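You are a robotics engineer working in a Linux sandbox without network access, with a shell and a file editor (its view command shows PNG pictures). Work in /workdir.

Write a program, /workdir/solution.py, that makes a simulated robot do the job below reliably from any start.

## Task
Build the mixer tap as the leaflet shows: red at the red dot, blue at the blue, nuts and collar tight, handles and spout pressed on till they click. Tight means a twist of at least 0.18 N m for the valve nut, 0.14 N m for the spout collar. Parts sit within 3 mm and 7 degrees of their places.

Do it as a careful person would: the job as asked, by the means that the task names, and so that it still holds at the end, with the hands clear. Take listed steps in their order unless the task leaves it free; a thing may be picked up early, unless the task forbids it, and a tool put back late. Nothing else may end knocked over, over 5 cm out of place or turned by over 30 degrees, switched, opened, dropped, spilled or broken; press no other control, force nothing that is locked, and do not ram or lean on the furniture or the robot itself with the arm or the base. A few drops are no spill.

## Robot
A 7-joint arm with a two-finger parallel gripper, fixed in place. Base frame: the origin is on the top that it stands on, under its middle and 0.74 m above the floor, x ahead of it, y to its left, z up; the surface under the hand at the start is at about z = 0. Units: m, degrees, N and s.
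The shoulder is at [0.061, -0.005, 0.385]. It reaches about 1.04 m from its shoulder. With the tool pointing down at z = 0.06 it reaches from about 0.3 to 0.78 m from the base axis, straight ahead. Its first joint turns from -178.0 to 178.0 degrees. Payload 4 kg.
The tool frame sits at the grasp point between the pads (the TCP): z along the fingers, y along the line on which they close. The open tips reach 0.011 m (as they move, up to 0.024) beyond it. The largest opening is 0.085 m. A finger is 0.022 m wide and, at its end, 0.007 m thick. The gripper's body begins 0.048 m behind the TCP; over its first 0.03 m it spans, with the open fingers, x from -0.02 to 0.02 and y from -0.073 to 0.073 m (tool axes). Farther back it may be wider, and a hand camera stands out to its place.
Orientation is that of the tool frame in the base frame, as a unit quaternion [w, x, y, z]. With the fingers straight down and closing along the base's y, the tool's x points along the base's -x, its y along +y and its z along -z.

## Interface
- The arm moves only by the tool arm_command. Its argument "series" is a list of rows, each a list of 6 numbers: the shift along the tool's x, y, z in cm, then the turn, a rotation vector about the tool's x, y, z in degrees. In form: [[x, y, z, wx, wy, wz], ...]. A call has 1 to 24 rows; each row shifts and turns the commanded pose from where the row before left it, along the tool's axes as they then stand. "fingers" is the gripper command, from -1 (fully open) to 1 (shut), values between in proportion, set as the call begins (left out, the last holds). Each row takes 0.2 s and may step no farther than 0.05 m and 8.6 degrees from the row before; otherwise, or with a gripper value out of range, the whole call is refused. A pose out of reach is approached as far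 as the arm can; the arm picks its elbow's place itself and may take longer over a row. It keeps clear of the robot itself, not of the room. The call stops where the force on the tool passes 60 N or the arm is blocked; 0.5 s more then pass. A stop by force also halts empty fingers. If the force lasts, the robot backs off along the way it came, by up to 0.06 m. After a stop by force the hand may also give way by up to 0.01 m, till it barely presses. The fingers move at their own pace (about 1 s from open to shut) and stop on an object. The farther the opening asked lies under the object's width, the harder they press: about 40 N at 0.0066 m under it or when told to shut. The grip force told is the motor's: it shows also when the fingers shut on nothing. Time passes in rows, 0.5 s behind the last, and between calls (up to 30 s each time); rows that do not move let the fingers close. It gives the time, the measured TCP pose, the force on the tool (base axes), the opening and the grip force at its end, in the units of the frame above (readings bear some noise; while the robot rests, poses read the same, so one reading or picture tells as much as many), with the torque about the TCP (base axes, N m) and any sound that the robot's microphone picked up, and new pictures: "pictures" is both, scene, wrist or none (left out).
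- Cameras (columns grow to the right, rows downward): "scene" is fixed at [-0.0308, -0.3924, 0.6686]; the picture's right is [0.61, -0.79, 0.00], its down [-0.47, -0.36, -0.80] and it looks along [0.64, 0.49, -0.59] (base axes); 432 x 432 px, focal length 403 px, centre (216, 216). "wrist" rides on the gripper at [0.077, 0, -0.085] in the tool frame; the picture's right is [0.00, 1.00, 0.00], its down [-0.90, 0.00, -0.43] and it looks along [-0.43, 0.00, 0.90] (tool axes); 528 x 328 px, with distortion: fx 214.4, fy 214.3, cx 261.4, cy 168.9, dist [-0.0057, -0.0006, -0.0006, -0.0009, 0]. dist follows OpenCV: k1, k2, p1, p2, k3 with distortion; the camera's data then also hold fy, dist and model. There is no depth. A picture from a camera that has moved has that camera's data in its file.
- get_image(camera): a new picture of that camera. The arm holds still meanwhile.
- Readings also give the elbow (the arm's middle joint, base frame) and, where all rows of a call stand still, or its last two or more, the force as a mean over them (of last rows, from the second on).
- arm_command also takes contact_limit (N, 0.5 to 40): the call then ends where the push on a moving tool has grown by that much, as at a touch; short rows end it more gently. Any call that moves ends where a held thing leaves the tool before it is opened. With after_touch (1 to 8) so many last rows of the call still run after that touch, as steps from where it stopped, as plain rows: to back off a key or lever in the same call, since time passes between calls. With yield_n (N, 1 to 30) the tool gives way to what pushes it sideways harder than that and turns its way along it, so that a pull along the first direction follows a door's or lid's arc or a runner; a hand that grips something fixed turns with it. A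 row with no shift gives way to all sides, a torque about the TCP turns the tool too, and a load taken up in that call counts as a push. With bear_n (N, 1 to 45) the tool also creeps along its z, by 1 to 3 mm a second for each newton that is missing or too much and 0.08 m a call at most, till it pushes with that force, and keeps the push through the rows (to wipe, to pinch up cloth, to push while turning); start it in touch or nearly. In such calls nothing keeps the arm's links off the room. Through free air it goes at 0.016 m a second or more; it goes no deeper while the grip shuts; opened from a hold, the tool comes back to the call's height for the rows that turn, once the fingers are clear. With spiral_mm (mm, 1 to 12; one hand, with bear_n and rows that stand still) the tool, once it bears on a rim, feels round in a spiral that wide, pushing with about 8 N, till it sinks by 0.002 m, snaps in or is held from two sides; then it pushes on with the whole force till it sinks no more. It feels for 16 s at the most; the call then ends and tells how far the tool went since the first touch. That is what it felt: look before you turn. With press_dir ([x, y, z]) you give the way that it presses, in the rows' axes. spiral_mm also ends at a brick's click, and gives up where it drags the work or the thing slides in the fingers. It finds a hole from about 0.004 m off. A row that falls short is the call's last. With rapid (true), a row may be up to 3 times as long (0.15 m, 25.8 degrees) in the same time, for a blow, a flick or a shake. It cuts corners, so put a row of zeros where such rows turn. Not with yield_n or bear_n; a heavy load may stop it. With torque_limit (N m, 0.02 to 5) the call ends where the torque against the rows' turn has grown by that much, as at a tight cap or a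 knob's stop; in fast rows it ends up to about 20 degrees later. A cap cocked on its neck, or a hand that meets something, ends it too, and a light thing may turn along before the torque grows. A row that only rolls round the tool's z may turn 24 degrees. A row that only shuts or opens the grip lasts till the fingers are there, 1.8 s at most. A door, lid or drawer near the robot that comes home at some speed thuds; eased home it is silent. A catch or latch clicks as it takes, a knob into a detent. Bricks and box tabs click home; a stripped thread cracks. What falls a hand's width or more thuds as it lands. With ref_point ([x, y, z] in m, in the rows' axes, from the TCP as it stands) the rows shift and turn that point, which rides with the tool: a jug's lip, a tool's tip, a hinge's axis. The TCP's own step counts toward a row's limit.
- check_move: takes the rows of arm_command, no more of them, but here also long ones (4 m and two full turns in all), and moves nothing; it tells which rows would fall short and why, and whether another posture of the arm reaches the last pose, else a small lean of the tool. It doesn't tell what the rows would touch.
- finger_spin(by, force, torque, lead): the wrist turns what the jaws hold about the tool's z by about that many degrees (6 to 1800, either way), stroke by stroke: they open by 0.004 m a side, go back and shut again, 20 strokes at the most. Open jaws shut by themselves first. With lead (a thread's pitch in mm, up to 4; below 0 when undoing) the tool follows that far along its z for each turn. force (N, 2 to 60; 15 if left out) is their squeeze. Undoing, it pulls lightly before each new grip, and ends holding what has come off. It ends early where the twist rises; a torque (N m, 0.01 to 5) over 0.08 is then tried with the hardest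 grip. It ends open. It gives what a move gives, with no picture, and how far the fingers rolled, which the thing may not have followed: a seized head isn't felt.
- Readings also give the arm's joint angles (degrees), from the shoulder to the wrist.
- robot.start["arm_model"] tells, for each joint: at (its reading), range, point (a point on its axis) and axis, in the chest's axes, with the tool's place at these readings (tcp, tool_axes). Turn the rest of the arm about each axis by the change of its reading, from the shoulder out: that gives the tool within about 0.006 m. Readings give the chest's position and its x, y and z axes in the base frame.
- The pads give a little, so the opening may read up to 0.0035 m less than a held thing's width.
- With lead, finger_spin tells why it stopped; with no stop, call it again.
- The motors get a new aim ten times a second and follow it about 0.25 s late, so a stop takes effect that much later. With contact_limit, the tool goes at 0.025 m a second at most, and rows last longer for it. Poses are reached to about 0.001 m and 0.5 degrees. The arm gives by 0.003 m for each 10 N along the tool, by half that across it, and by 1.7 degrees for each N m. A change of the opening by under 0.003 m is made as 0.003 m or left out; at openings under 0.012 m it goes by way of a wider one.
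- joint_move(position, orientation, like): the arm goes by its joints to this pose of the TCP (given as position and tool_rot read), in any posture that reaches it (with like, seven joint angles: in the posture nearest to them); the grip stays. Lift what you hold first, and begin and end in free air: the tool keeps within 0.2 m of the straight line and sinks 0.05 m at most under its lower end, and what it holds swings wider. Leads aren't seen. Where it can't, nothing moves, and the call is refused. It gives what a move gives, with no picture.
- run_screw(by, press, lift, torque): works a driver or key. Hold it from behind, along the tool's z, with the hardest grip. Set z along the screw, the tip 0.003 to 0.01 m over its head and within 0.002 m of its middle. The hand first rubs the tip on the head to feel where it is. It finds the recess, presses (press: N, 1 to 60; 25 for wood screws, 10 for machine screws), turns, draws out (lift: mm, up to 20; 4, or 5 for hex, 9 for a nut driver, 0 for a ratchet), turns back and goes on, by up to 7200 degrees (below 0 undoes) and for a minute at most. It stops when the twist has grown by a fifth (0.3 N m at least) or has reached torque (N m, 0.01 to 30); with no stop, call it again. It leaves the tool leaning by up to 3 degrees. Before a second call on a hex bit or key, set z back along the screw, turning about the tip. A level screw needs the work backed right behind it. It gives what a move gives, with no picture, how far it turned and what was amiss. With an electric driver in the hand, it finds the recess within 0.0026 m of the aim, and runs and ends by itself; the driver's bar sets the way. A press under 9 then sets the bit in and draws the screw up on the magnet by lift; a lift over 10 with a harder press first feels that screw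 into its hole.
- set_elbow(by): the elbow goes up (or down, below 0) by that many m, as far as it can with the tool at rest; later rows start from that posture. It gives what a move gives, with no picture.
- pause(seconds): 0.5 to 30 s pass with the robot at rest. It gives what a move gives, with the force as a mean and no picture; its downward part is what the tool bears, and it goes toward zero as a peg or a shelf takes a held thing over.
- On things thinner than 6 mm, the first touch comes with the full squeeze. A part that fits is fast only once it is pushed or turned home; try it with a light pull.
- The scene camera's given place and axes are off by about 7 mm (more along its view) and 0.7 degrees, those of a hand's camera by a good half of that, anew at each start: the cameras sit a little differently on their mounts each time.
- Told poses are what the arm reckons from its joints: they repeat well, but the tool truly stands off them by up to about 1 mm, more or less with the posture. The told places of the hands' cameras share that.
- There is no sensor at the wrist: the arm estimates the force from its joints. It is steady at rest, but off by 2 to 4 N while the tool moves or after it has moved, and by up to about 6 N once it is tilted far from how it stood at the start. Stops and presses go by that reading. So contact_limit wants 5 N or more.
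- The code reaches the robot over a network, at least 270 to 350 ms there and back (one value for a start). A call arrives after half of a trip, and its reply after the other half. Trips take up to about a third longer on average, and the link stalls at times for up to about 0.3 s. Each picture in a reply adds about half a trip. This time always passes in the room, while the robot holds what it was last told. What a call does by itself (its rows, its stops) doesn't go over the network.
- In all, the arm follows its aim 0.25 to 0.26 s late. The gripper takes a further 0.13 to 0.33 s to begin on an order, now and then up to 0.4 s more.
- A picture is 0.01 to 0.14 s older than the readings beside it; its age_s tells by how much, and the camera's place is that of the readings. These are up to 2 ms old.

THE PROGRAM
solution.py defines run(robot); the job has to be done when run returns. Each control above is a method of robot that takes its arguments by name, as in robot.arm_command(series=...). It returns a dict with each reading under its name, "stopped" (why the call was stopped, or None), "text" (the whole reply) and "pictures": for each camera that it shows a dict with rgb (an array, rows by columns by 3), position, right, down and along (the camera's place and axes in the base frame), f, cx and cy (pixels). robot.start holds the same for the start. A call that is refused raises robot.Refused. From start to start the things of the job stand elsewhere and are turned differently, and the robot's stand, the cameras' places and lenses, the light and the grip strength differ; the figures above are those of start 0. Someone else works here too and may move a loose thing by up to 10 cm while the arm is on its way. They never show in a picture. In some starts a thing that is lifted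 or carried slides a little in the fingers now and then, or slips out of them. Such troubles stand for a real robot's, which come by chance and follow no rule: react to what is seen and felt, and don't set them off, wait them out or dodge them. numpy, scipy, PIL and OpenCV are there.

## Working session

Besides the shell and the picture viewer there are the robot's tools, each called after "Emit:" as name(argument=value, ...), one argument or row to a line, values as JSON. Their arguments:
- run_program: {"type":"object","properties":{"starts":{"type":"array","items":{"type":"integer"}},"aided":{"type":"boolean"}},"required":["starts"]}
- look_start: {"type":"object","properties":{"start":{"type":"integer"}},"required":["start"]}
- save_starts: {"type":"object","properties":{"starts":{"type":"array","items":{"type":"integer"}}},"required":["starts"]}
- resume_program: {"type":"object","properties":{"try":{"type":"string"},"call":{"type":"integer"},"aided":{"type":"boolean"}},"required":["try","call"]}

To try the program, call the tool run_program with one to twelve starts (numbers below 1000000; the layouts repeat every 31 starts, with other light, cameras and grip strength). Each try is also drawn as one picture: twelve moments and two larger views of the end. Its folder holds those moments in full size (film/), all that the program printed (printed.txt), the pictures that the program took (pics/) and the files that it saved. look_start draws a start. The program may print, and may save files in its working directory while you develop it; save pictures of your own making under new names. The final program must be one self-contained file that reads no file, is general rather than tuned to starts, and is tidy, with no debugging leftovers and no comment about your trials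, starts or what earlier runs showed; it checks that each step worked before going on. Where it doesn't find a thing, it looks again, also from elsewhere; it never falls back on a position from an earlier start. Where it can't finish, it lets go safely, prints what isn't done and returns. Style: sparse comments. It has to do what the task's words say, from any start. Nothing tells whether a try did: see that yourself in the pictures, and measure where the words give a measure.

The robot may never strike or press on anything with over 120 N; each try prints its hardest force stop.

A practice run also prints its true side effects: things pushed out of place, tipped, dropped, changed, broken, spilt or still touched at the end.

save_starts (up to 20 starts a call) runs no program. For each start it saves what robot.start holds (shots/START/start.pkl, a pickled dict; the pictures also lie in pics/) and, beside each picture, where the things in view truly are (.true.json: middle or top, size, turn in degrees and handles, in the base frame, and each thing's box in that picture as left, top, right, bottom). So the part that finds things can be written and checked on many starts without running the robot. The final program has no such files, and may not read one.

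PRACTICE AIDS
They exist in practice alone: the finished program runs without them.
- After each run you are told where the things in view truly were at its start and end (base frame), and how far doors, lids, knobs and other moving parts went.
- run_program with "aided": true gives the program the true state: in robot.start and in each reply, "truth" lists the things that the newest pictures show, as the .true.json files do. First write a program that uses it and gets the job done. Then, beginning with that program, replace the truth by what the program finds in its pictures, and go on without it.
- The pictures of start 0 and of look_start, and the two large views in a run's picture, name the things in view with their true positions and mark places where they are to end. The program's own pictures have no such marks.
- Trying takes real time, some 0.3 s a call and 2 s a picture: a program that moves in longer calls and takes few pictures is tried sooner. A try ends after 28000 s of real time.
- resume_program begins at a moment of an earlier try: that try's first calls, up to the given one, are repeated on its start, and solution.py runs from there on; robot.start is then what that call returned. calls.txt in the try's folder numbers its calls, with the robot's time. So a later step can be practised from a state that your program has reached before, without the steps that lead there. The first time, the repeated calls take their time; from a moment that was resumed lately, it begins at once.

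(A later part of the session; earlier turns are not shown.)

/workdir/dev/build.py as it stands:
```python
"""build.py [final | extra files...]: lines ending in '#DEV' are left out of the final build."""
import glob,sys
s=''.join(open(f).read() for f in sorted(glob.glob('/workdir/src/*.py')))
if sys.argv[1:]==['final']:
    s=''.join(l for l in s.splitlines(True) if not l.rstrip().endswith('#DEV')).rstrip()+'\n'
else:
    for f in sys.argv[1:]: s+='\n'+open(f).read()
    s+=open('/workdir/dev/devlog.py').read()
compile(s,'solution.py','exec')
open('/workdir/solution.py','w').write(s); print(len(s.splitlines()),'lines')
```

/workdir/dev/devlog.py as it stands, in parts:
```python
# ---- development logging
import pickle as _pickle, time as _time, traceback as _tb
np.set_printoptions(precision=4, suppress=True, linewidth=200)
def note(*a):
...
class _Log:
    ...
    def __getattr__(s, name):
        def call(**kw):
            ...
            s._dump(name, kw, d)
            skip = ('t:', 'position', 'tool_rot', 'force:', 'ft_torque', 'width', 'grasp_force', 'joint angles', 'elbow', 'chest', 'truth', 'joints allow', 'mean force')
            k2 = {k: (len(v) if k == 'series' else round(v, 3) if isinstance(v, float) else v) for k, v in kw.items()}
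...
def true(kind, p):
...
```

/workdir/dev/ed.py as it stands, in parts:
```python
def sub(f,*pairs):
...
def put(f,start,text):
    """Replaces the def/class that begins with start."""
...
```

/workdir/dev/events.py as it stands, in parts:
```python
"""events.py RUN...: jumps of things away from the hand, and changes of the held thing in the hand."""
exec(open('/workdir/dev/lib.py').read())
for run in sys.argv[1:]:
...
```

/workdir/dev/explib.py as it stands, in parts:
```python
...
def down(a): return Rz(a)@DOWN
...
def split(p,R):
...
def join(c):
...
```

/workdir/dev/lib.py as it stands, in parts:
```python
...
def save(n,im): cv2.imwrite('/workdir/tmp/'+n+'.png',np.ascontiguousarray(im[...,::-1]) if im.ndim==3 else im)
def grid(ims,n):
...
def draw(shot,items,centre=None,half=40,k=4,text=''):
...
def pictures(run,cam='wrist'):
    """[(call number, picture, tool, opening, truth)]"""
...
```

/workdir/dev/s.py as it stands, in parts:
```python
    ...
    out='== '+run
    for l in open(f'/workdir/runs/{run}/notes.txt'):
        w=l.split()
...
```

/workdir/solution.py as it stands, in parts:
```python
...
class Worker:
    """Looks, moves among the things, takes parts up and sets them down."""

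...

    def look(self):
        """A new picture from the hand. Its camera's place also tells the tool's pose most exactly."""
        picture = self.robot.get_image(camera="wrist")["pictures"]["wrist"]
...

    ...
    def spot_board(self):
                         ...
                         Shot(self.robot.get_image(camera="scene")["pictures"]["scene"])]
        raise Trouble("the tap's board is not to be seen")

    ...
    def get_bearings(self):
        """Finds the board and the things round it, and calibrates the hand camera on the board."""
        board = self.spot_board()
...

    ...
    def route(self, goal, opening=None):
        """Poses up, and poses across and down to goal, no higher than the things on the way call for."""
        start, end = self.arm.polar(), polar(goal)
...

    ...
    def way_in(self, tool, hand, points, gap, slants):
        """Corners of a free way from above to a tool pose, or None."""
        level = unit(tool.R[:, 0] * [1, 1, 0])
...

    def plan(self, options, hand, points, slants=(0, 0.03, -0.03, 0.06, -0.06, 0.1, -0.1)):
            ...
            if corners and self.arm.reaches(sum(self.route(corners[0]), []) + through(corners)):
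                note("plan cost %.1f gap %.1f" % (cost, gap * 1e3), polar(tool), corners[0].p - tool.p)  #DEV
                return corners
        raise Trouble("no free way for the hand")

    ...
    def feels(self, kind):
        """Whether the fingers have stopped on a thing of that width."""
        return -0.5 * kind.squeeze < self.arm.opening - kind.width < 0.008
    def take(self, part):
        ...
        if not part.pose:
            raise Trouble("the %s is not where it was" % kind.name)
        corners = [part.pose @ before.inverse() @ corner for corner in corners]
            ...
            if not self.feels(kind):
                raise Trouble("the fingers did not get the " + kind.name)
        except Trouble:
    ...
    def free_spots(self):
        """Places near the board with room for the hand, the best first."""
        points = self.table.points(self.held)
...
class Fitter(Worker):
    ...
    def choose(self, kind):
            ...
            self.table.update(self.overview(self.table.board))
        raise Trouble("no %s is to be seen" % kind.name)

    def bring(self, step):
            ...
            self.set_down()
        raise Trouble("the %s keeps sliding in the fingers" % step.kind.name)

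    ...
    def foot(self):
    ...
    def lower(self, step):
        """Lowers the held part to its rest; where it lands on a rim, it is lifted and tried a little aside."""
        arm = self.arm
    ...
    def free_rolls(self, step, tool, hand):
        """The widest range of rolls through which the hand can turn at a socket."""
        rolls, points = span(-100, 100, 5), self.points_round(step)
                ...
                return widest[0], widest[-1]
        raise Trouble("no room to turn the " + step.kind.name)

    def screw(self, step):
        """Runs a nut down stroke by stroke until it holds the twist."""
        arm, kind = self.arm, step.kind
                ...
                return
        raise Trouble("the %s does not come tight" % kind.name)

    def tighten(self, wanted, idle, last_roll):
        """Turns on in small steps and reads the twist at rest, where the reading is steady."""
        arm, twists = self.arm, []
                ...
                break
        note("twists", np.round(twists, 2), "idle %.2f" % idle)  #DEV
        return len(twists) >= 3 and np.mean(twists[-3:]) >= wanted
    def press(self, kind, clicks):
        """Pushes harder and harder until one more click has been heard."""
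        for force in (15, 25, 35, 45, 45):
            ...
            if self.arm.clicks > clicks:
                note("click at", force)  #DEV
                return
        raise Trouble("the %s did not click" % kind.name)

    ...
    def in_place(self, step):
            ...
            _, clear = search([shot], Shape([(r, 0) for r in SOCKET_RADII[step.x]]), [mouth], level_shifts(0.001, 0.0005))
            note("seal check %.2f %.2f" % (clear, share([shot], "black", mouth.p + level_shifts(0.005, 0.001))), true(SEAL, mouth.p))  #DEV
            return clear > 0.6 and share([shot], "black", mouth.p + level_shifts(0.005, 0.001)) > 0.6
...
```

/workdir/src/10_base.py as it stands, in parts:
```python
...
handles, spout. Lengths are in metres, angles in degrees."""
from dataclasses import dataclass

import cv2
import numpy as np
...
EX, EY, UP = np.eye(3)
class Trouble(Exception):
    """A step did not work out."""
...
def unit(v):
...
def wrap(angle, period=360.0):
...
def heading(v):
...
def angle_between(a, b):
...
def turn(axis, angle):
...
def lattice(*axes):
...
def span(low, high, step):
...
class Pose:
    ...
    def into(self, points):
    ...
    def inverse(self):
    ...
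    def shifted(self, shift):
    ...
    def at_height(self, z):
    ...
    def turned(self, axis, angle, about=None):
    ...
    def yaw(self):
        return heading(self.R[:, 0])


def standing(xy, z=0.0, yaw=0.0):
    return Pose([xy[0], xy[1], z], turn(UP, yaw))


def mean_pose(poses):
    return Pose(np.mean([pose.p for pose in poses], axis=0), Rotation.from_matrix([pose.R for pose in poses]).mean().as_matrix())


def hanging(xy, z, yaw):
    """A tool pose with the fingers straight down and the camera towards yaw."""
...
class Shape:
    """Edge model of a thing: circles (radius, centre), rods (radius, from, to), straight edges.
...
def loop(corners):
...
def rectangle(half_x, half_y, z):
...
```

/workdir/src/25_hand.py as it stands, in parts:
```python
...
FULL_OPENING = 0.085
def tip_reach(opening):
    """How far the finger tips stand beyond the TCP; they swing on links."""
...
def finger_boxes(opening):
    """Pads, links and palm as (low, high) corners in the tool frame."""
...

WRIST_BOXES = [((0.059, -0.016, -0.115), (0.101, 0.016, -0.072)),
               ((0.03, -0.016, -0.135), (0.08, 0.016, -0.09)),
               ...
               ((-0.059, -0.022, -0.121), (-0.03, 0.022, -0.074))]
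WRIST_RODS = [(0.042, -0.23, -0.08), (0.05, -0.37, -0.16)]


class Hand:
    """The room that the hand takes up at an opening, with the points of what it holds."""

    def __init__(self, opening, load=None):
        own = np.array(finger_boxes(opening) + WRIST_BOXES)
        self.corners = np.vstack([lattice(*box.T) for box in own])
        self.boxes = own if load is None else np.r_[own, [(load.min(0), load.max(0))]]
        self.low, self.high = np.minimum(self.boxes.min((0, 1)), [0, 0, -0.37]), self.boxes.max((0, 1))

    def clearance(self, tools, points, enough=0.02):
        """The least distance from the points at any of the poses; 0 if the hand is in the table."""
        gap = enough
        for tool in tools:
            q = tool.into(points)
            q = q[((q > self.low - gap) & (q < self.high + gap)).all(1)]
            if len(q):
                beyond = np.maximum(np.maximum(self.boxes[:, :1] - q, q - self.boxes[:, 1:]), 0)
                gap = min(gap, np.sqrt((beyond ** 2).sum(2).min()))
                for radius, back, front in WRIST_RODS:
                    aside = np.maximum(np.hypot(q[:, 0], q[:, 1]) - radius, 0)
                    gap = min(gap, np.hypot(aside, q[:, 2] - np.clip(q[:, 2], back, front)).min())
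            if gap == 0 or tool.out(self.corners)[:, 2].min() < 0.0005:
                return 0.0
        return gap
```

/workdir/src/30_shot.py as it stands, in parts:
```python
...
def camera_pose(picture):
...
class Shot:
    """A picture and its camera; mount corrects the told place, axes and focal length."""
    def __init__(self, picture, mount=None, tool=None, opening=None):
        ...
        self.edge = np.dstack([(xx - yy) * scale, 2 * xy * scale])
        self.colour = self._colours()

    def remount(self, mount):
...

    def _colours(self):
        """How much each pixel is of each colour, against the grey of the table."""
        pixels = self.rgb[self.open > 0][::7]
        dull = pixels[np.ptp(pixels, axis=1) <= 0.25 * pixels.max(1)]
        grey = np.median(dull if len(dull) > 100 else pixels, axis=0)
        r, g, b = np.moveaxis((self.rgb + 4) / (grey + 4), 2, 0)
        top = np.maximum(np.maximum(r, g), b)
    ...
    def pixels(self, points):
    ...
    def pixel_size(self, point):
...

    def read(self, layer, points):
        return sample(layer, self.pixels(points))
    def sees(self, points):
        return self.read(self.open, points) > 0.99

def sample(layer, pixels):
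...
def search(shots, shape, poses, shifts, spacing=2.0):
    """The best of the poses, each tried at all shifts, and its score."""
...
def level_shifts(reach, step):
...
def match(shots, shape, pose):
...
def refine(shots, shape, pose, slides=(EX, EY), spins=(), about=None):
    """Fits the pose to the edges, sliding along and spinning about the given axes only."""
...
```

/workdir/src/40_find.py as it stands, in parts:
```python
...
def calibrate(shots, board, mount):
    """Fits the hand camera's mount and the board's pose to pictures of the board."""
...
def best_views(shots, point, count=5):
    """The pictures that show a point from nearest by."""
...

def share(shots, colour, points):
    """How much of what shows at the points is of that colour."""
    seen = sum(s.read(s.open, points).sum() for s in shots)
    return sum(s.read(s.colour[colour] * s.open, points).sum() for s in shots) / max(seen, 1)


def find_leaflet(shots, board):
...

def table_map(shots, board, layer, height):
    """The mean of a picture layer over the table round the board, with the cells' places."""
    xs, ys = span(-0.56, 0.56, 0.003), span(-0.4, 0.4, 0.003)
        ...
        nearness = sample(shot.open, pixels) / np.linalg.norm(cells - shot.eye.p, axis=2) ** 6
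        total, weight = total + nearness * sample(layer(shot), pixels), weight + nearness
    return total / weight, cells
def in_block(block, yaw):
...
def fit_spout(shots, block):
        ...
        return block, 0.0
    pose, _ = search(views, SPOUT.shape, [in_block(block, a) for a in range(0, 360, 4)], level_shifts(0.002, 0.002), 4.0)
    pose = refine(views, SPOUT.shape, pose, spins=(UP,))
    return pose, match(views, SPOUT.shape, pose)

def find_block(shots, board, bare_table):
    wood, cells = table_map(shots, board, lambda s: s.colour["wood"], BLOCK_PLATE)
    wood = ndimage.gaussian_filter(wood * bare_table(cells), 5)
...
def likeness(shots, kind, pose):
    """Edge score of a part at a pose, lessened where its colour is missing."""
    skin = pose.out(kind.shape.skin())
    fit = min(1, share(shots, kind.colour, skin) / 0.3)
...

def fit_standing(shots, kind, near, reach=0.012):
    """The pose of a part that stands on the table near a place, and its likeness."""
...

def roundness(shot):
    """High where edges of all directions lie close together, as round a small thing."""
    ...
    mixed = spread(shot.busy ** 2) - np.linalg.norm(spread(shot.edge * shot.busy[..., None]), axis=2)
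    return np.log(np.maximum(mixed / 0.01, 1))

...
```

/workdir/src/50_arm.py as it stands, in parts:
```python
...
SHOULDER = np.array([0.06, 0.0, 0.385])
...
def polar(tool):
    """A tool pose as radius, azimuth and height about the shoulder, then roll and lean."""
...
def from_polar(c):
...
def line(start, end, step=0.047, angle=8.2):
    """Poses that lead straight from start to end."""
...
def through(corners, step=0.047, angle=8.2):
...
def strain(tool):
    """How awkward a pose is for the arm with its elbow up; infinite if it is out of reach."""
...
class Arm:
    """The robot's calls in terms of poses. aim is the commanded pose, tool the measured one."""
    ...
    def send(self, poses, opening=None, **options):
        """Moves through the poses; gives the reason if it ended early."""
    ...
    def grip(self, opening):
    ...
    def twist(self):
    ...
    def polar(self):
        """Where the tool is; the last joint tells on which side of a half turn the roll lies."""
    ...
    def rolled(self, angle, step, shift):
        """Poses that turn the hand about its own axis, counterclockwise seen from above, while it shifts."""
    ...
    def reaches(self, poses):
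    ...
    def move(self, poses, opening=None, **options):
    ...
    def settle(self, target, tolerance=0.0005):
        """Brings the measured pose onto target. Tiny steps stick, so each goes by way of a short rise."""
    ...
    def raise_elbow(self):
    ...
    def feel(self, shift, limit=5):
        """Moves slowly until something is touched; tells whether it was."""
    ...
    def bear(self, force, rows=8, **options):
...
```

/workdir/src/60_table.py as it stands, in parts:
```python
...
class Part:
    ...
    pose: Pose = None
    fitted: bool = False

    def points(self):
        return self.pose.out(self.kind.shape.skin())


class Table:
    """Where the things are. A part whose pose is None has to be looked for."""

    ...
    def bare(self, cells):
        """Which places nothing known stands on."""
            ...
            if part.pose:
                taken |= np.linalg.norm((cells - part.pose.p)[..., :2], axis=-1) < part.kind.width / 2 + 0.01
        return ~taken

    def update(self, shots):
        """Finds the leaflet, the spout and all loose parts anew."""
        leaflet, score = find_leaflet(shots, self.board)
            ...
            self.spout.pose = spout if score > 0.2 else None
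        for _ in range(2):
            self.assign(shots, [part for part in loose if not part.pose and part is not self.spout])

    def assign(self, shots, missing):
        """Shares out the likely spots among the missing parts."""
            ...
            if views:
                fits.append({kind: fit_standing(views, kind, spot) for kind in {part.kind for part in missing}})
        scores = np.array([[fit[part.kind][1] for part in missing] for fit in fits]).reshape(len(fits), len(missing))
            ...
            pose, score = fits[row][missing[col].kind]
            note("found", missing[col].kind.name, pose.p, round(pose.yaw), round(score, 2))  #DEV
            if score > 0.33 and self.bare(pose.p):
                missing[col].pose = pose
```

View /workdir/tmp/a.png

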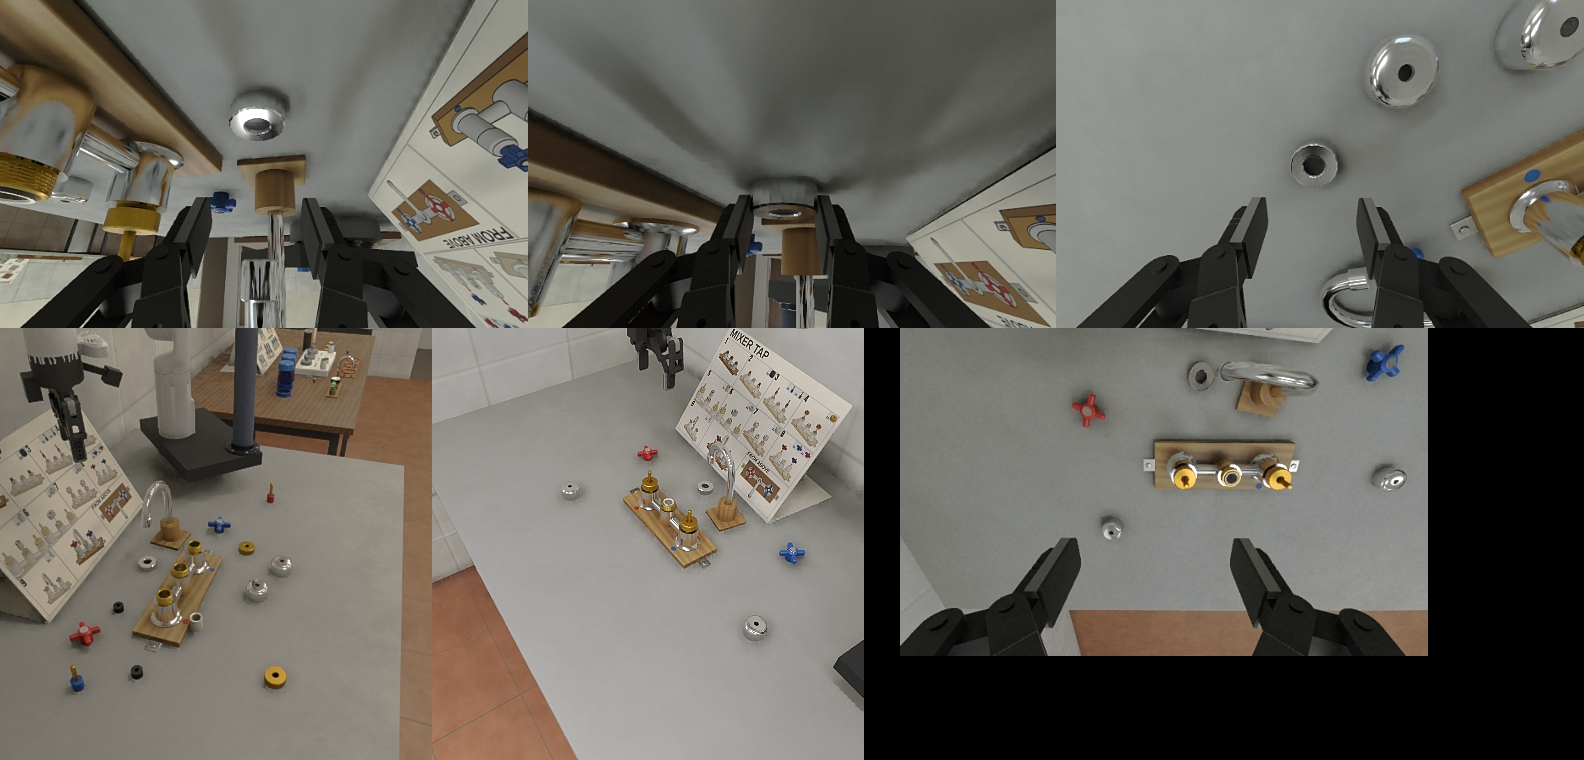

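```bash
cd /workdir && cat >> dev/lib.py <<'E'
import re
def bearings(run):
    l=[l for l in open(run+'/notes.txt') if l.startswith('mount')][-1]
    v=[float(x) for x in re.findall(r'-?\d+\.\d*(?:e-?\d+)?',l)]
    return np.array(v[:7])/1e3,standing(v[7:9],0,v[10])
E
cat > tmp/v.py <<'E'
exec(open('dev/lib.py').read())
def pad_edges(opening,xs,outer):
    tip=tip_reach(opening)
    L=[((x,y,tip-0.02),(x,y,tip-0.002)) for x in xs for y in (-opening/2,opening/2)]
    if outer: L+=[((0.011,y,tip-0.018),(0.011,y,tip-0.002)) for y in (-opening/2-0.007,opening/2+0.007)]
    return Shape(lines=L)
ims=[]
for run in ['runs/015_start%d'%s for s in (0,2,4,5,7,9)]+['runs/017_start%d'%s for s in (4,7,9,13)]:
    m,b=bearings(run); ys=[]
    for l in open(run+'/notes.txt'):
        if l.startswith('in hand'): y=float(l[l.index('[')+1:l.index(']')].split()[1])
        if l.startswith('hold'): ys.append(y+float(l[l.index('[')+1:l.index(']')].split()[1]))
    P=[p for p in pictures(run)[:20] if 0.045<p[3]<0.055]
    out=[]
    for xs,outer in (((-0.011,),0),((-0.011,0.011),0),((-0.011,0.011),1)):
        o=[]
        for n,p,tool,w,tr in P:
            sh=Shot(p,m); S=pad_edges(w,xs,outer); tool=camera_pose(p)@mean_pose([camera_pose(q[1]).inverse()@q[2] for q in pictures(run)[1:13]]) if not o and not out else camera_pose(p)@T
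            T=camera_pose(p).inverse()@tool
            f=refine([sh],S,tool,(tool.R[:,1],tool.R[:,2])); o.append(tool.into(f.p)[1]*1e3)
        out.append(np.round(o,2))
    if len(ims)<4: ims.append(draw(sh,[(S,f)],tool.p,70,3))
    print(run[5:],'%.2f'%np.median(ys) if ys else None,len(ys),*out)
save('a',grid(ims,4))
E
python tmp/v.py
```

```text
015_start0 0.60 13 [0.54 0.59 0.57] [0.56 0.6  0.59] [0.56 0.6  0.56]
015_start2 0.33 13 [0.34 0.25 0.29] [0.37 0.31 0.34] [0.4  0.27 0.36]
015_start4 None 0 [-0.17 -0.03 -0.04] [-0.16 -0.02 -0.02] [-0.16 -0.03 -0.02]
015_start5 0.14 3 [0.13 0.09 0.09] [0.15 0.12 0.12] [0.14 0.1  0.11]
015_start7 0.05 4 [0.09 0.19 0.14] [0.11 0.19 0.15] [0.11 0.17 0.14]
015_start9 -0.33 3 [-0.26 -0.26 -0.24] [-0.29 -0.28 -0.27] [-0.32 -0.29 -0.28]
017_start4 -0.06 14 [-0.12  0.02  0.03] [-0.11  0.03  0.05] [-0.13  0.03  0.04]
017_start7 -0.02 13 [-0.06 -0.   -0.04] [-0.04  0.02  0.  ] [-0.04 -0.   -0.  ]
017_start9 -0.28 7 [-0.11 -0.1  -0.11] [-0.12 -0.11 -0.13] [-0.13 -0.12 -0.13]
017_start13 -0.37 13 [-0.24 -0.26 -0.16] [-0.28 -0.31 -0.28] [-0.29 -0.33 -0.29]
```

```bash
cd /workdir && cp -r src bak/src_017 && cat > src/20_kit.py <<'E'
# ---------------------------------------------------------------- the kit

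@dataclass(frozen=True, eq=False)
class Kind:
    """A sort of part. Its frame is at its foot. Standing, it is gripped with the finger tips at the
    height tips; lying, at its waist. falls lists the (tilt, spin) in which it can lie after a drop."""
    name: str
    colour: str
    shape: Shape
    height: float
    width: float
    tips: float
    waist: float
    falls: tuple = ((90, 0), (180, 0))
    squeeze: float = 0.012
    period: float = 0.0
    grip_yaws: tuple = tuple(range(0, 360, 10))

    @cached_property
    def skin(self):
        return np.r_[self.shape.skin(), [self.height * UP]]

    def middle(self, pose):
        return pose.out(self.height / 2 * UP)

    def resting(self, place, R):
        """The pose in which it touches the table with its middle over a place."""
        return Pose(place - self.middle(Pose(R=R)), R).at_height(-(self.skin @ R[2]).min())

    def stances(self, place, fallen):
        tilts = [(0, 0), *(self.falls if fallen else ())]
        return [self.resting(place, turn(UP, yaw) @ turn(EY, tilt) @ turn(UP, spin)) for tilt, spin in tilts
                for yaw in np.arange(0, 360 if tilt % 180 else self.period or 1, 10)]


def ring(radius, height, hole, bore):
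    return Shape([(radius, 0.0005), (radius, height), (hole, height), (bore, 0)], [(radius, 0, height)])


def cartridge(colour):
    shape = Shape([(0.0098, 0.0005), (0.0098, 0.019), (0.0039, 0.053)], [(0.0098, 0, 0.019), (0.0039, 0.019, 0.053)])
    return Kind(colour + " cartridge", colour, shape, 0.054, 0.008, 0.034, 0.042, ((90, 0), (100, 0)))


def handle(colour):
    arms = [(0.0055, turn(UP, a) @ [0.012, 0, 0.0178], turn(UP, a) @ [0.026, 0, 0.0178]) for a in range(0, 360, 90)]
    shape = Shape([(0.0123, 0.0005), (0.0072, 0.0277), (0.0045, 0)], [(0.0123, 0, 0.0245)] + arms)
    return Kind(colour + " handle", colour, shape, 0.028, 0.038, 0.008, 0.018, ((61, 45), (165, 45), (180, 45)),
                period=90, grip_yaws=(45, 135, 225, 315))


def swan_neck(start):
    arch = [(0.046 - 0.046 * np.cos(a), 0, 0.111 + 0.046 * np.sin(a)) for a in np.linspace(0, np.pi, 11)]
    bends = [(0, 0, start)] + arch + [(0.092, 0, 0.106)]
    return Shape([], [(0.008, a, b) for a, b in zip(bends, bends[1:])] + [(0.0105, bends[-1], (0.092, 0, 0.088))])


SEAL = Kind("seal", "black", ring(0.0098, 0.0138, 0.0037, 0.0037), 0.014, 0.019, 0.007, 0.012, ((90, 0),))
NUT = Kind("nut", "brass", ring(0.0174, 0.0138, 0.0062, 0.0143), 0.014, 0.035, 0.003, 0.012)
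BUSH = Kind("bush", "pale", ring(0.0111, 0.0265, 0.0086, 0.0086), 0.027, 0.0222, 0.014, 0.022, ((90, 0),), 0.004)
COLLAR = Kind("collar", "pale", ring(0.019, 0.0137, 0.009, 0.0155), 0.014, 0.0385, 0.003, 0.012)
SHROUD = Kind("shroud", "pale", Shape([(0.0222, 0.0005), (0.0197, 0.0257), (0.0049, 0.027), (0.0195, 0)],
                                      [(0.0222, 0, 0.02)]), 0.027, 0.044, 0.008, 0.016)
CARTRIDGES = {colour: cartridge(colour) for colour in ("red", "blue")}
HANDLES = {colour: handle(colour) for colour in ("red", "blue")}
SPOUT = Kind("spout", "pale", swan_neck(0), 0.166, 0.016, 0.098, 0.09, ((90, 90), (90, -90)),
             period=360, grip_yaws=(0, 180))
SMALL_PARTS = [SEAL, SEAL, NUT, NUT, SHROUD, SHROUD, BUSH, COLLAR, *CARTRIDGES.values(), *HANDLES.values()]

BLOCK_PLATE, BLOCK_TOP = 0.006, 0.047
BLOCK = Shape([(0.0215, BLOCK_TOP), (0.0215, BLOCK_PLATE)], [(0.0215, 0, BLOCK_TOP)],
              rectangle(0.035, 0.035, BLOCK_PLATE))
NECK = swan_neck(0.042)

# The board's frame: x along it, the coloured dots towards -y.
BOARD_HALF, BOARD_TOP, SOCKET_PITCH, RIM = (0.124, 0.0445), 0.014, 0.075, 0.0711
DOTS = np.array([(-SOCKET_PITCH, -0.0366, BOARD_TOP), (SOCKET_PITCH, -0.0366, BOARD_TOP)])
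SOCKET_RADII = {-SOCKET_PITCH: (0.01405, 0.0106), 0.0: (0.0151, 0.012), SOCKET_PITCH: (0.01405, 0.0106)}
BOARD = Shape([(0.0059, dot) for dot in DOTS] + [(r, (x, 0, RIM)) for x, radii in SOCKET_RADII.items() for r in radii],
              [(radii[0], (x, 0, BOARD_TOP), (x, 0, RIM)) for x, radii in SOCKET_RADII.items()],
              rectangle(*BOARD_HALF, BOARD_TOP), bare=True)

# The leaflet's frame: x along its lower edge, leaning back towards +y.
LEAFLET_CORNERS = [(-0.21, 0, 0.002), (0.21, 0, 0.002), (0.21, 0.139, 0.264), (-0.21, 0.139, 0.264)]
LEAFLET = Shape(lines=loop(LEAFLET_CORNERS))


E
cat > tmp/e.py <<'E'
exec(open('dev/ed.py').read())
sub('10_base','from dataclasses import dataclass\n','from dataclasses import dataclass\nfrom functools import cached_property\n',
'''        return heading(self.R[:, 0])
''','''        return heading(self.R[:, 0])

    @property
    def tilt(self):
        return angle_between(self.R[:, 2], UP)
''',
'''    return Pose(np.mean([pose.p for pose in poses], axis=0), Rotation.from_matrix([pose.R for pose in poses]).mean().as_matrix())
''','''    R = Rotation.from_matrix([pose.R for pose in poses]).mean().as_matrix()
    return Pose(np.mean([pose.p for pose in poses], axis=0), R)
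''')
sub('25_hand','WRIST_RODS = [(0.042, -0.23, -0.08), (0.05, -0.37, -0.16)]','WRIST_RODS = [(0.042, -0.23 * UP, -0.08 * UP), (0.05, -0.37 * UP, -0.16 * UP)]',
'''WRIST_BOXES = ''','''def pad_edges(opening):
    tip = tip_reach(opening)
    return Shape(lines=[((x, y, tip - 0.02), (x, y, tip - 0.002))
                        for x in (-0.011, 0.011) for y in (-opening / 2, opening / 2)])


WRIST_BOXES = ''')
put('25_hand','class Hand','''
class Hand:
    """The room that the hand takes up at an opening, with the part that it holds."""

    def __init__(self, opening, kind=None, in_hand=None):
        self.boxes, self.rods = np.array(finger_boxes(opening) + WRIST_BOXES), list(WRIST_RODS)
        self.corners = np.vstack([lattice(*box.T) for box in self.boxes] + [-0.37 * UP])
        extent = self.corners
        if kind:
            self.rods += [(r, in_hand.out(a), in_hand.out(b)) for r, a, b in kind.shape.rods]
            extent = np.r_[extent, in_hand.out(kind.skin)]
        self.low, self.high = extent.min(0), extent.max(0)

    def clearance(self, tools, points, enough=0.02):
        """The least distance from the points at any of the poses; 0 if the hand is in the table."""
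        gap = enough
        for tool in tools:
            q = tool.into(points)
            q = q[((q > self.low - gap) & (q < self.high + gap)).all(1)]
            if len(q):
                beyond = np.maximum(np.maximum(self.boxes[:, :1] - q, q - self.boxes[:, 1:]), 0)
                gap = min(gap, np.sqrt((beyond ** 2).sum(2).min()))
                for radius, a, b in self.rods:
                    along = (q - a) @ unit(b - a)
                    aside = np.maximum(np.linalg.norm(q - a - np.outer(along, unit(b - a)), axis=1) - radius, 0)
                    gap = min(gap, np.hypot(aside, along - np.clip(along, 0, np.linalg.norm(b - a))).min())
            if gap == 0 or tool.out(self.corners)[:, 2].min() < 0.0005:
                return 0.0
        return gap
''')
sub('30_shot','''        self.colour = self._colours()
''','''        pixels = self.rgb[self.open > 0][::7]
        dull = pixels[np.ptp(pixels, axis=1) <= 0.25 * pixels.max(1)]
        self.grey = np.median(dull if len(dull) > 100 else pixels, axis=0)
''')
put('30_shot','def _colours','''
    def colour(self, name, pixels):
        """How much the pixels are of a colour, against the grey of the table."""
        def ramp(value, low, high):
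            return np.clip((value - low) / (high - low), 0, 1)
        r, g, b = np.moveaxis((sample(self.rgb, pixels) + 4) / (self.grey + 4), -1, 0)
        top = np.maximum(np.maximum(r, g), b)
        yellow = (g - b) / (g + b)
        warm = ramp((g - b) / np.maximum(r - b, 0.01), 0.3, 0.45)
        tint = ramp(1 - np.minimum(np.minimum(r, g), b) / top, 0.25, 0.45)
        dark = ramp(top, 0.7, 0.5)
        return {"red": ramp((r - g) / (r + g), 0.12, 0.25) * (1 - warm),
                "blue": ramp((b - r) / (b + r), 0.1, 0.25),
                "brass": ramp(yellow, 0.15, 0.35) * warm,
                "wood": ramp(yellow, 0.06, 0.15) * warm,
                "black": dark * (1 - tint),
                "pale": (1 - dark) * (1 - tint)}[name]
''')
put('30_shot','def read','')
sub('30_shot','return self.read(self.open, points) > 0.99','return sample(self.open, self.pixels(points)) > 0.99')
put('40_find','def share','''
def share(shots, colour, points):
    """How much of what shows at the points is of that colour."""
    amount = sum((s.colour(colour, s.pixels(points)) * s.sees(points)).sum() for s in shots)
    return amount / max(sum(s.sees(points).sum() for s in shots), 1)
''')
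sub('40_find','def table_map(shots, board, layer, height):\n    """The mean of a picture layer over','def table_map(shots, board, measure, height):\n    """The mean of measure(shot, pixels) over',
'sample(layer(shot), pixels)','measure(shot, pixels)','lambda s: s.colour["wood"]','lambda shot, pixels: shot.colour("wood", pixels)',
'def roundness(shot):','def roundness(shot, pixels):','return np.log(np.maximum(mixed / 0.01, 1))','return sample(np.log(np.maximum(mixed / 0.01, 1)), pixels)',
'search(views, SPOUT.shape,','search(views, NECK,','refine(views, SPOUT.shape,','refine(views, NECK,','match(views, SPOUT.shape,','match(views, NECK,',
'skin = pose.out(kind.shape.skin())','skin = pose.out(kind.skin)')
put('40_find','def fit_standing','''
def fit_part(shots, kind, poses, reach=0.012):
    """The pose of a part within reach of one of the poses, and its likeness."""
    step = np.clip(1.2 * shots[0].pixel_size(poses[0].p), 0.001, 0.002)
    fits = []
    for tilt in {round(pose.tilt) for pose in poses}:
        alike = [pose for pose in poses if round(pose.tilt) == tilt]
        pose, _ = search(shots, kind.shape, alike, level_shifts(reach, step), 3.0)
        pose = refine(shots, kind.shape, pose, spins=(UP,) if len(alike) > 1 else ())
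        fits.append((pose, likeness(shots, kind, pose)))
    if len(fits) > 1 and max(f[1] for f in fits) > 0.35: note("stances", kind.name, fits[0][0].p, [(round(p.tilt), round(float(s), 2)) for p, s in fits])  #DEV
    return max(fits, key=lambda found: found[1])
''')
sub('60_table','''    fitted: bool = False

    def points(self):
        return self.pose.out(self.kind.shape.skin())
''','''    fitted: bool = False

    def points(self):
        return self.pose.out(self.kind.skin)

    def stands(self):
        return self.pose is not None and self.pose.tilt < 5
''','''    def update(self, shots):
        """Finds the leaflet, the spout and all loose parts anew."""''','''    def update(self, shots, upset=None):
        """Finds the leaflet, the spout and all loose parts anew. One of the kind upset may have fallen."""''',
'''        for _ in range(2):
            self.assign(shots, [part for part in loose if not part.pose and part is not self.spout])
''','''        for fallen in ([upset], [upset], SMALL_PARTS):
            self.assign(shots, [part for part in loose if not part.pose and part is not self.spout], fallen)
''','def assign(self, shots, missing):','def assign(self, shots, missing, fallen):',
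'''                fits.append({kind: fit_standing(views, kind, spot) for kind in {part.kind for part in missing}})''',
'''                fits.append({kind: fit_part(views, kind, kind.stances(spot, kind in fallen))
                             for kind in {part.kind for part in missing}})''',
'''            if score > 0.33 and self.bare(pose.p):''','''            if score > (0.33 if pose.tilt < 5 else 0.4) and self.bare(missing[col].kind.middle(pose)):''',
'''                taken |= np.linalg.norm((cells - part.pose.p)[..., :2], axis=-1) < part.kind.width / 2 + 0.01''',
'''                away = np.linalg.norm((cells - part.kind.middle(part.pose))[..., :2], axis=-1)
                taken |= away < part.kind.width / 2 + 0.01''',
'pose.p, round(pose.yaw), round(score, 2))  #DEV','pose.p, round(pose.yaw), round(pose.tilt), round(score, 2))  #DEV')
put('50_arm','def arc','''
def arc(start, end, step=0.048):
    """Poses that lead round the shoulder from one polar pose to another."""
    d = end - start
    length = np.linalg.norm([d[0], np.radians(d[1]) * max(start[0], end[0]), d[2]])
    count = max(1, int(length / step), int(abs(d[1] + d[3]) / 8.6))
    while True:
        poses = [from_polar(start + t * d) for t in np.linspace(0, 1, count + 1)]
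        if (np.array([a.gap(b) for a, b in zip(poses, poses[1:])]) < (step, 8.4)).all():
            return poses[1:]
        count += 1
''')
E
python tmp/e.py
cat > src/70_worker.py <<'E'
# ---------------------------------------------------------------- looking, reaching, carrying

OVERVIEW = 0.31
PLAY = 0.014


def leaning(yaw, lean):
    return hanging((0, 0), 0, yaw).R @ turn(EY, lean)


def grips(part):
    """Ways to take a part, as (cost, tool pose); the hand may lean about its closing line."""
    kind, axis = part.kind, part.pose.R[:, 2]
    if abs(axis[2]) > 0.9:
        yaws = part.pose.yaw + np.array(kind.grip_yaws)
        spot = part.pose.out(kind.tips * UP) if part.stands() else kind.middle(part.pose) * (1, 1, 0)
    else:
        yaws = heading(axis) + np.array([0, 180])
        spot = part.pose.out(kind.waist * UP) - 0.008 * UP
    for lean, yaw in lattice(span(-55, 55, 5), yaws):
        R = leaning(yaw, lean)
        slope, askew = abs(R[2, 0]), angle_between(R[:, 2], -axis)
        height = max(spot[2], 0.0025 + (0.011 - 0.01 * slope) * slope)
        crossing = [-0.01 * R[2, 0], 0, tip_reach(kind.width)]
        yield (1 + askew / 25 if askew > 1 else 0), Pose([*spot[:2], height] - R @ crossing, R)


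def apart_from(points, place):
    """The points without those of the socket at a place."""
    return points[np.hypot(*(points - place)[:, :2].T) > 0.029]


class Worker:
    """Looks, moves among the things, takes parts up and sets them down."""

    def __init__(self, robot):
        self.robot, self.arm = robot, Arm(robot)
        self.mount, self.tool_from_camera, self.finger_middle = None, None, 0.0
        self.table, self.held, self.in_hand = None, None, None

    def look(self):
        """A new picture from the hand. Its camera's place also tells the tool's pose most exactly."""
        picture = self.robot.get_image(camera="wrist")["pictures"]["wrist"]
        if self.tool_from_camera:
            self.arm.tool = camera_pose(picture) @ self.tool_from_camera
        return Shot(picture, self.mount, self.arm.tool, self.arm.opening)

    def look_from(self, xy, yaw, height=OVERVIEW):
        goal = polar(hanging(xy, height, yaw))
        goal[0], goal[3] = np.clip(goal[0], 0.27, 0.67), np.clip(goal[3], -155, 155)
        self.travel(from_polar(goal), FULL_OPENING)
        return self.look()

    def spot_board(self):
        """A rough pose of the board, from where the hand is or else from a look round."""
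        for azimuth in (None, 0, 45, 90, -45, -90):
            if azimuth is None:
                shots = [self.look()]
            else:
                shots = [self.look_from(standing(SHOULDER, 0, azimuth).out(0.5 * EX), azimuth)]
            shots.append(Shot(self.robot.get_image(camera="scene")["pictures"]["scene"]))
            pose, score = max(map(find_board, shots), key=lambda found: found[1])
            if score > 0.42:
                return pose.at_height(0)
        raise Trouble("the tap's board is not to be seen")

    def overview(self, board, wide=False):
        stations = np.array([(-0.25, 0), (-0.25, 0.16), (0, 0.16), (0.25, 0.16), (0.25, 0), (0, -0.04)])
        stations, slant = (stations * (1.3, 1.5), 30) if wide else (stations, 90)
        return [self.look_from(board.out([x, side * y, 0]), board.yaw + slant + 90 * (side - 1))
                for side in (-1, 1) for x, y in stations[::-side]]

    def get_bearings(self):
        """Finds the board and the things round it, and calibrates the hand camera on the board."""
        board = self.spot_board()
        shots = self.overview(board)
        self.tool_from_camera = mean_pose([s.told.inverse() @ s.tool for s in shots])
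        self.mount, board = calibrate(shots, board, np.zeros(7))
        for i, shot in enumerate(shots):
            shots[i] = Shot(shot.picture, self.mount, shot.tool, shot.opening)
        board = max((board, board.turned(UP, 180)), key=lambda pose: match(shots, BOARD, pose))
        self.table = Table(board)
        self.table.update(shots)
        shots, outward = best_views(shots, board.p, 4), heading(board.p - SHOULDER)
        for yaw in (outward + 90, outward, outward - 90):
            shots.append(self.look_from(standing(board.p, 0, yaw).out(-0.03 * EX), yaw, 0.21))
        for x in SOCKET_RADII:
            tools = [(0, hanging(board.out(x * EX), 0.12, yaw)) for yaw in range(0, 360, 10)]
            with suppress(Trouble):
                self.travel(self.plan(tools, 0.05, self.table.points(), slants=[0])[-1], 0.05)
                shots.append(self.look())
        self.mount, self.table.board = calibrate(shots, board, self.mount)
        last = shots[-1]
        pads = refine([Shot(last.picture, self.mount)], pad_edges(last.opening), last.tool, last.tool.R.T[1:])
        self.finger_middle = last.tool.into(pads.p)[1]
        note("mount", self.mount * 1e3, self.table.board.p, self.table.board.yaw, self.finger_middle * 1e3)  #DEV
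        return shots

    def look_round(self, upset=None, wide=False):
        self.table.update(self.overview(self.table.board, wide), upset)

    def hand(self, opening=None):
        opening = min(self.arm.opening if opening is None else opening, FULL_OPENING)
        return Hand(opening, self.held and self.held.kind, self.in_hand)

    def route(self, goal, opening=None):
        """Poses up, and poses across and down to goal, no higher than the things on the way call for."""
        start, end = self.arm.polar(), polar(goal)
        hands, points = (self.hand(), self.hand(opening)), self.table.points(self.held) if self.table else STAND_POINTS
        for height in span(min(start[2], end[2], OVERVIEW), OVERVIEW, 0.02):
            over_start, over_end = (np.r_[c[:2], max(c[2], height), c[3:]] for c in (start, end))
            across = through([from_polar(over_start)] + arc(over_start, over_end), 0.016)
            if all(hand.clearance(across, points, 0.016) >= 0.016 for hand in hands):
                break
        step = 0.022 if self.held else 0.048
        rise = arc(start, over_start, step) if height > start[2] else []
        across = [from_polar(over_start)] + arc(over_start, over_end, step)
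        sink = across[-1:] + arc(over_end, end, step) if height > end[2] else []
        return rise, across + sink

    def travel(self, goal, opening=None):
        self.arm.aim = self.arm.tool
        rise, rest = self.route(goal, opening)
        if rise and opening and abs(opening - self.arm.opening) > 0.002:
            self.arm.move(rise)
            rise = []
        self.arm.move(rise + rest, opening)

    def way_in(self, tool, hand, points, gap, slants):
        """Corners of a free way from above to a tool pose, or None."""
        level = unit(tool.R[:, 0] * [1, 1, 0])
        for slant in slants:
            for rise in (0.06, 0.025):
                door = tool.shifted(slant * level + rise * UP)
                corners = [door, tool.shifted(0.012 * UP), tool]
                if hand.clearance(through(corners[::-1] + [door.shifted(0.2 * UP)], 0.01), points, gap) >= gap:
                    return corners
        return None

    def plan(self, options, opening, points, wanted=None, slants=(0, 0.03, -0.03, 0.06, -0.06, 0.1, -0.1)):
        """The way in to the best of the (cost, tool pose) options that is in reach, and free for the
        hand and for the part that it holds or wants."""
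        def hand(tool):
            return Hand(opening, wanted.kind, tool.inverse() @ wanted.pose) if wanted else self.hand(opening)
        ranked = []
        for cost, tool in options:
            cost += strain(tool) + strain(tool.shifted(0.14 * UP)) / 2 + abs(polar(tool)[3]) / 180
            gap = hand(tool).clearance([tool], points, 0.014) if cost < 20 else 0
            if gap > 0.0015:
                ranked.append((cost + 0.016 / gap, gap, tool))
        for cost, gap, tool in sorted(ranked, key=lambda option: option[0])[:60]:
            corners = self.way_in(tool, hand(tool), points, min(0.8 * gap, 0.008), slants)
            self.arm.aim = self.arm.tool
            if corners and self.arm.reaches(sum(self.route(corners[0]), []) + through(corners)):
                note("plan cost %.1f gap %.1f" % (cost, gap * 1e3), polar(tool), corners[0].p - tool.p)  #DEV
                return corners
        raise Trouble("no free way for the hand")

    def sight(self, part, door):
        """Goes to the start of the way in and corrects the part's pose by a picture from there."""
        kind, table, opening = part.kind, self.table, part.kind.width + PLAY
        if kind is SPOUT and part.stands():
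            sides = [door.shifted(0.035 * UP).turned(UP, a) for a in (-90, 90)]
            self.travel(min(sides, key=lambda tool: abs(polar(tool)[3])), opening)
            shots = [self.look()]
            table.block = refine(shots, BLOCK, search(shots, BLOCK, [table.block], level_shifts(0.012, 0.001))[0])
            pose, score = in_block(table.block, part.pose.yaw), match(shots, BLOCK, table.block)
        else:
            self.travel(door, opening)
            turns = span(-20, 20, 10) if kind.period or abs(part.pose.R[2, 2]) < 0.9 else [0]
            pose, score = fit_part([self.look()], kind, [part.pose.turned(UP, a, kind.middle(part.pose)) for a in turns])
        note("sight", kind.name, pose.p, (pose.p - part.pose.p) * 1e3, round(pose.yaw), round(score, 2), true(kind, pose.p))  #DEV
        if score < 0.3:
            raise Trouble("the %s is not where it was" % kind.name)
        part.pose = pose

    def feels(self, kind):
        """Whether the fingers have stopped on a thing of that width."""
        return -0.5 * kind.squeeze < self.arm.opening - kind.width < 0.008

    def grasp(self, part):
        """Shuts the fingers on a part where it is; gives the corners of the way out."""
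        arm, kind, before = self.arm, part.kind, part.pose
        points = self.table.points(part)
        arm.raise_elbow()
        in_its_block = kind is SPOUT and part.stands()
        corners = self.plan(grips(part), kind.width + PLAY, apart_from(points, before.p) if in_its_block else points, part)
        self.sight(part, corners[0])
        corners = [part.pose @ before.inverse() @ corner for corner in corners]
        if in_its_block:
            self.travel(corners[0])
        try:
            arm.aim = arm.tool
            arm.move(through([arm.aim] + corners), contact_limit=8)
            arm.settle(corners[-1], 0.001)
            arm.grip(kind.width - kind.squeeze)
            if not self.feels(kind):
                raise Trouble("the fingers did not get the " + kind.name)
        except Trouble:
            arm.grip(kind.width + PLAY)
            arm.move(through([arm.aim] + [corner for corner in corners[::-1] if corner.p[2] > arm.aim.p[2]]))
            raise
        self.look()
        self.held, self.in_hand = part, arm.tool.inverse() @ part.pose
        self.in_hand.p[1] += self.finger_middle - kind.middle(self.in_hand)[1]
        note("in hand", self.in_hand.p * 1e3, arm.opening)  #DEV
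        return corners[-2::-1]

    def take(self, part):
        way_out = self.grasp(part)
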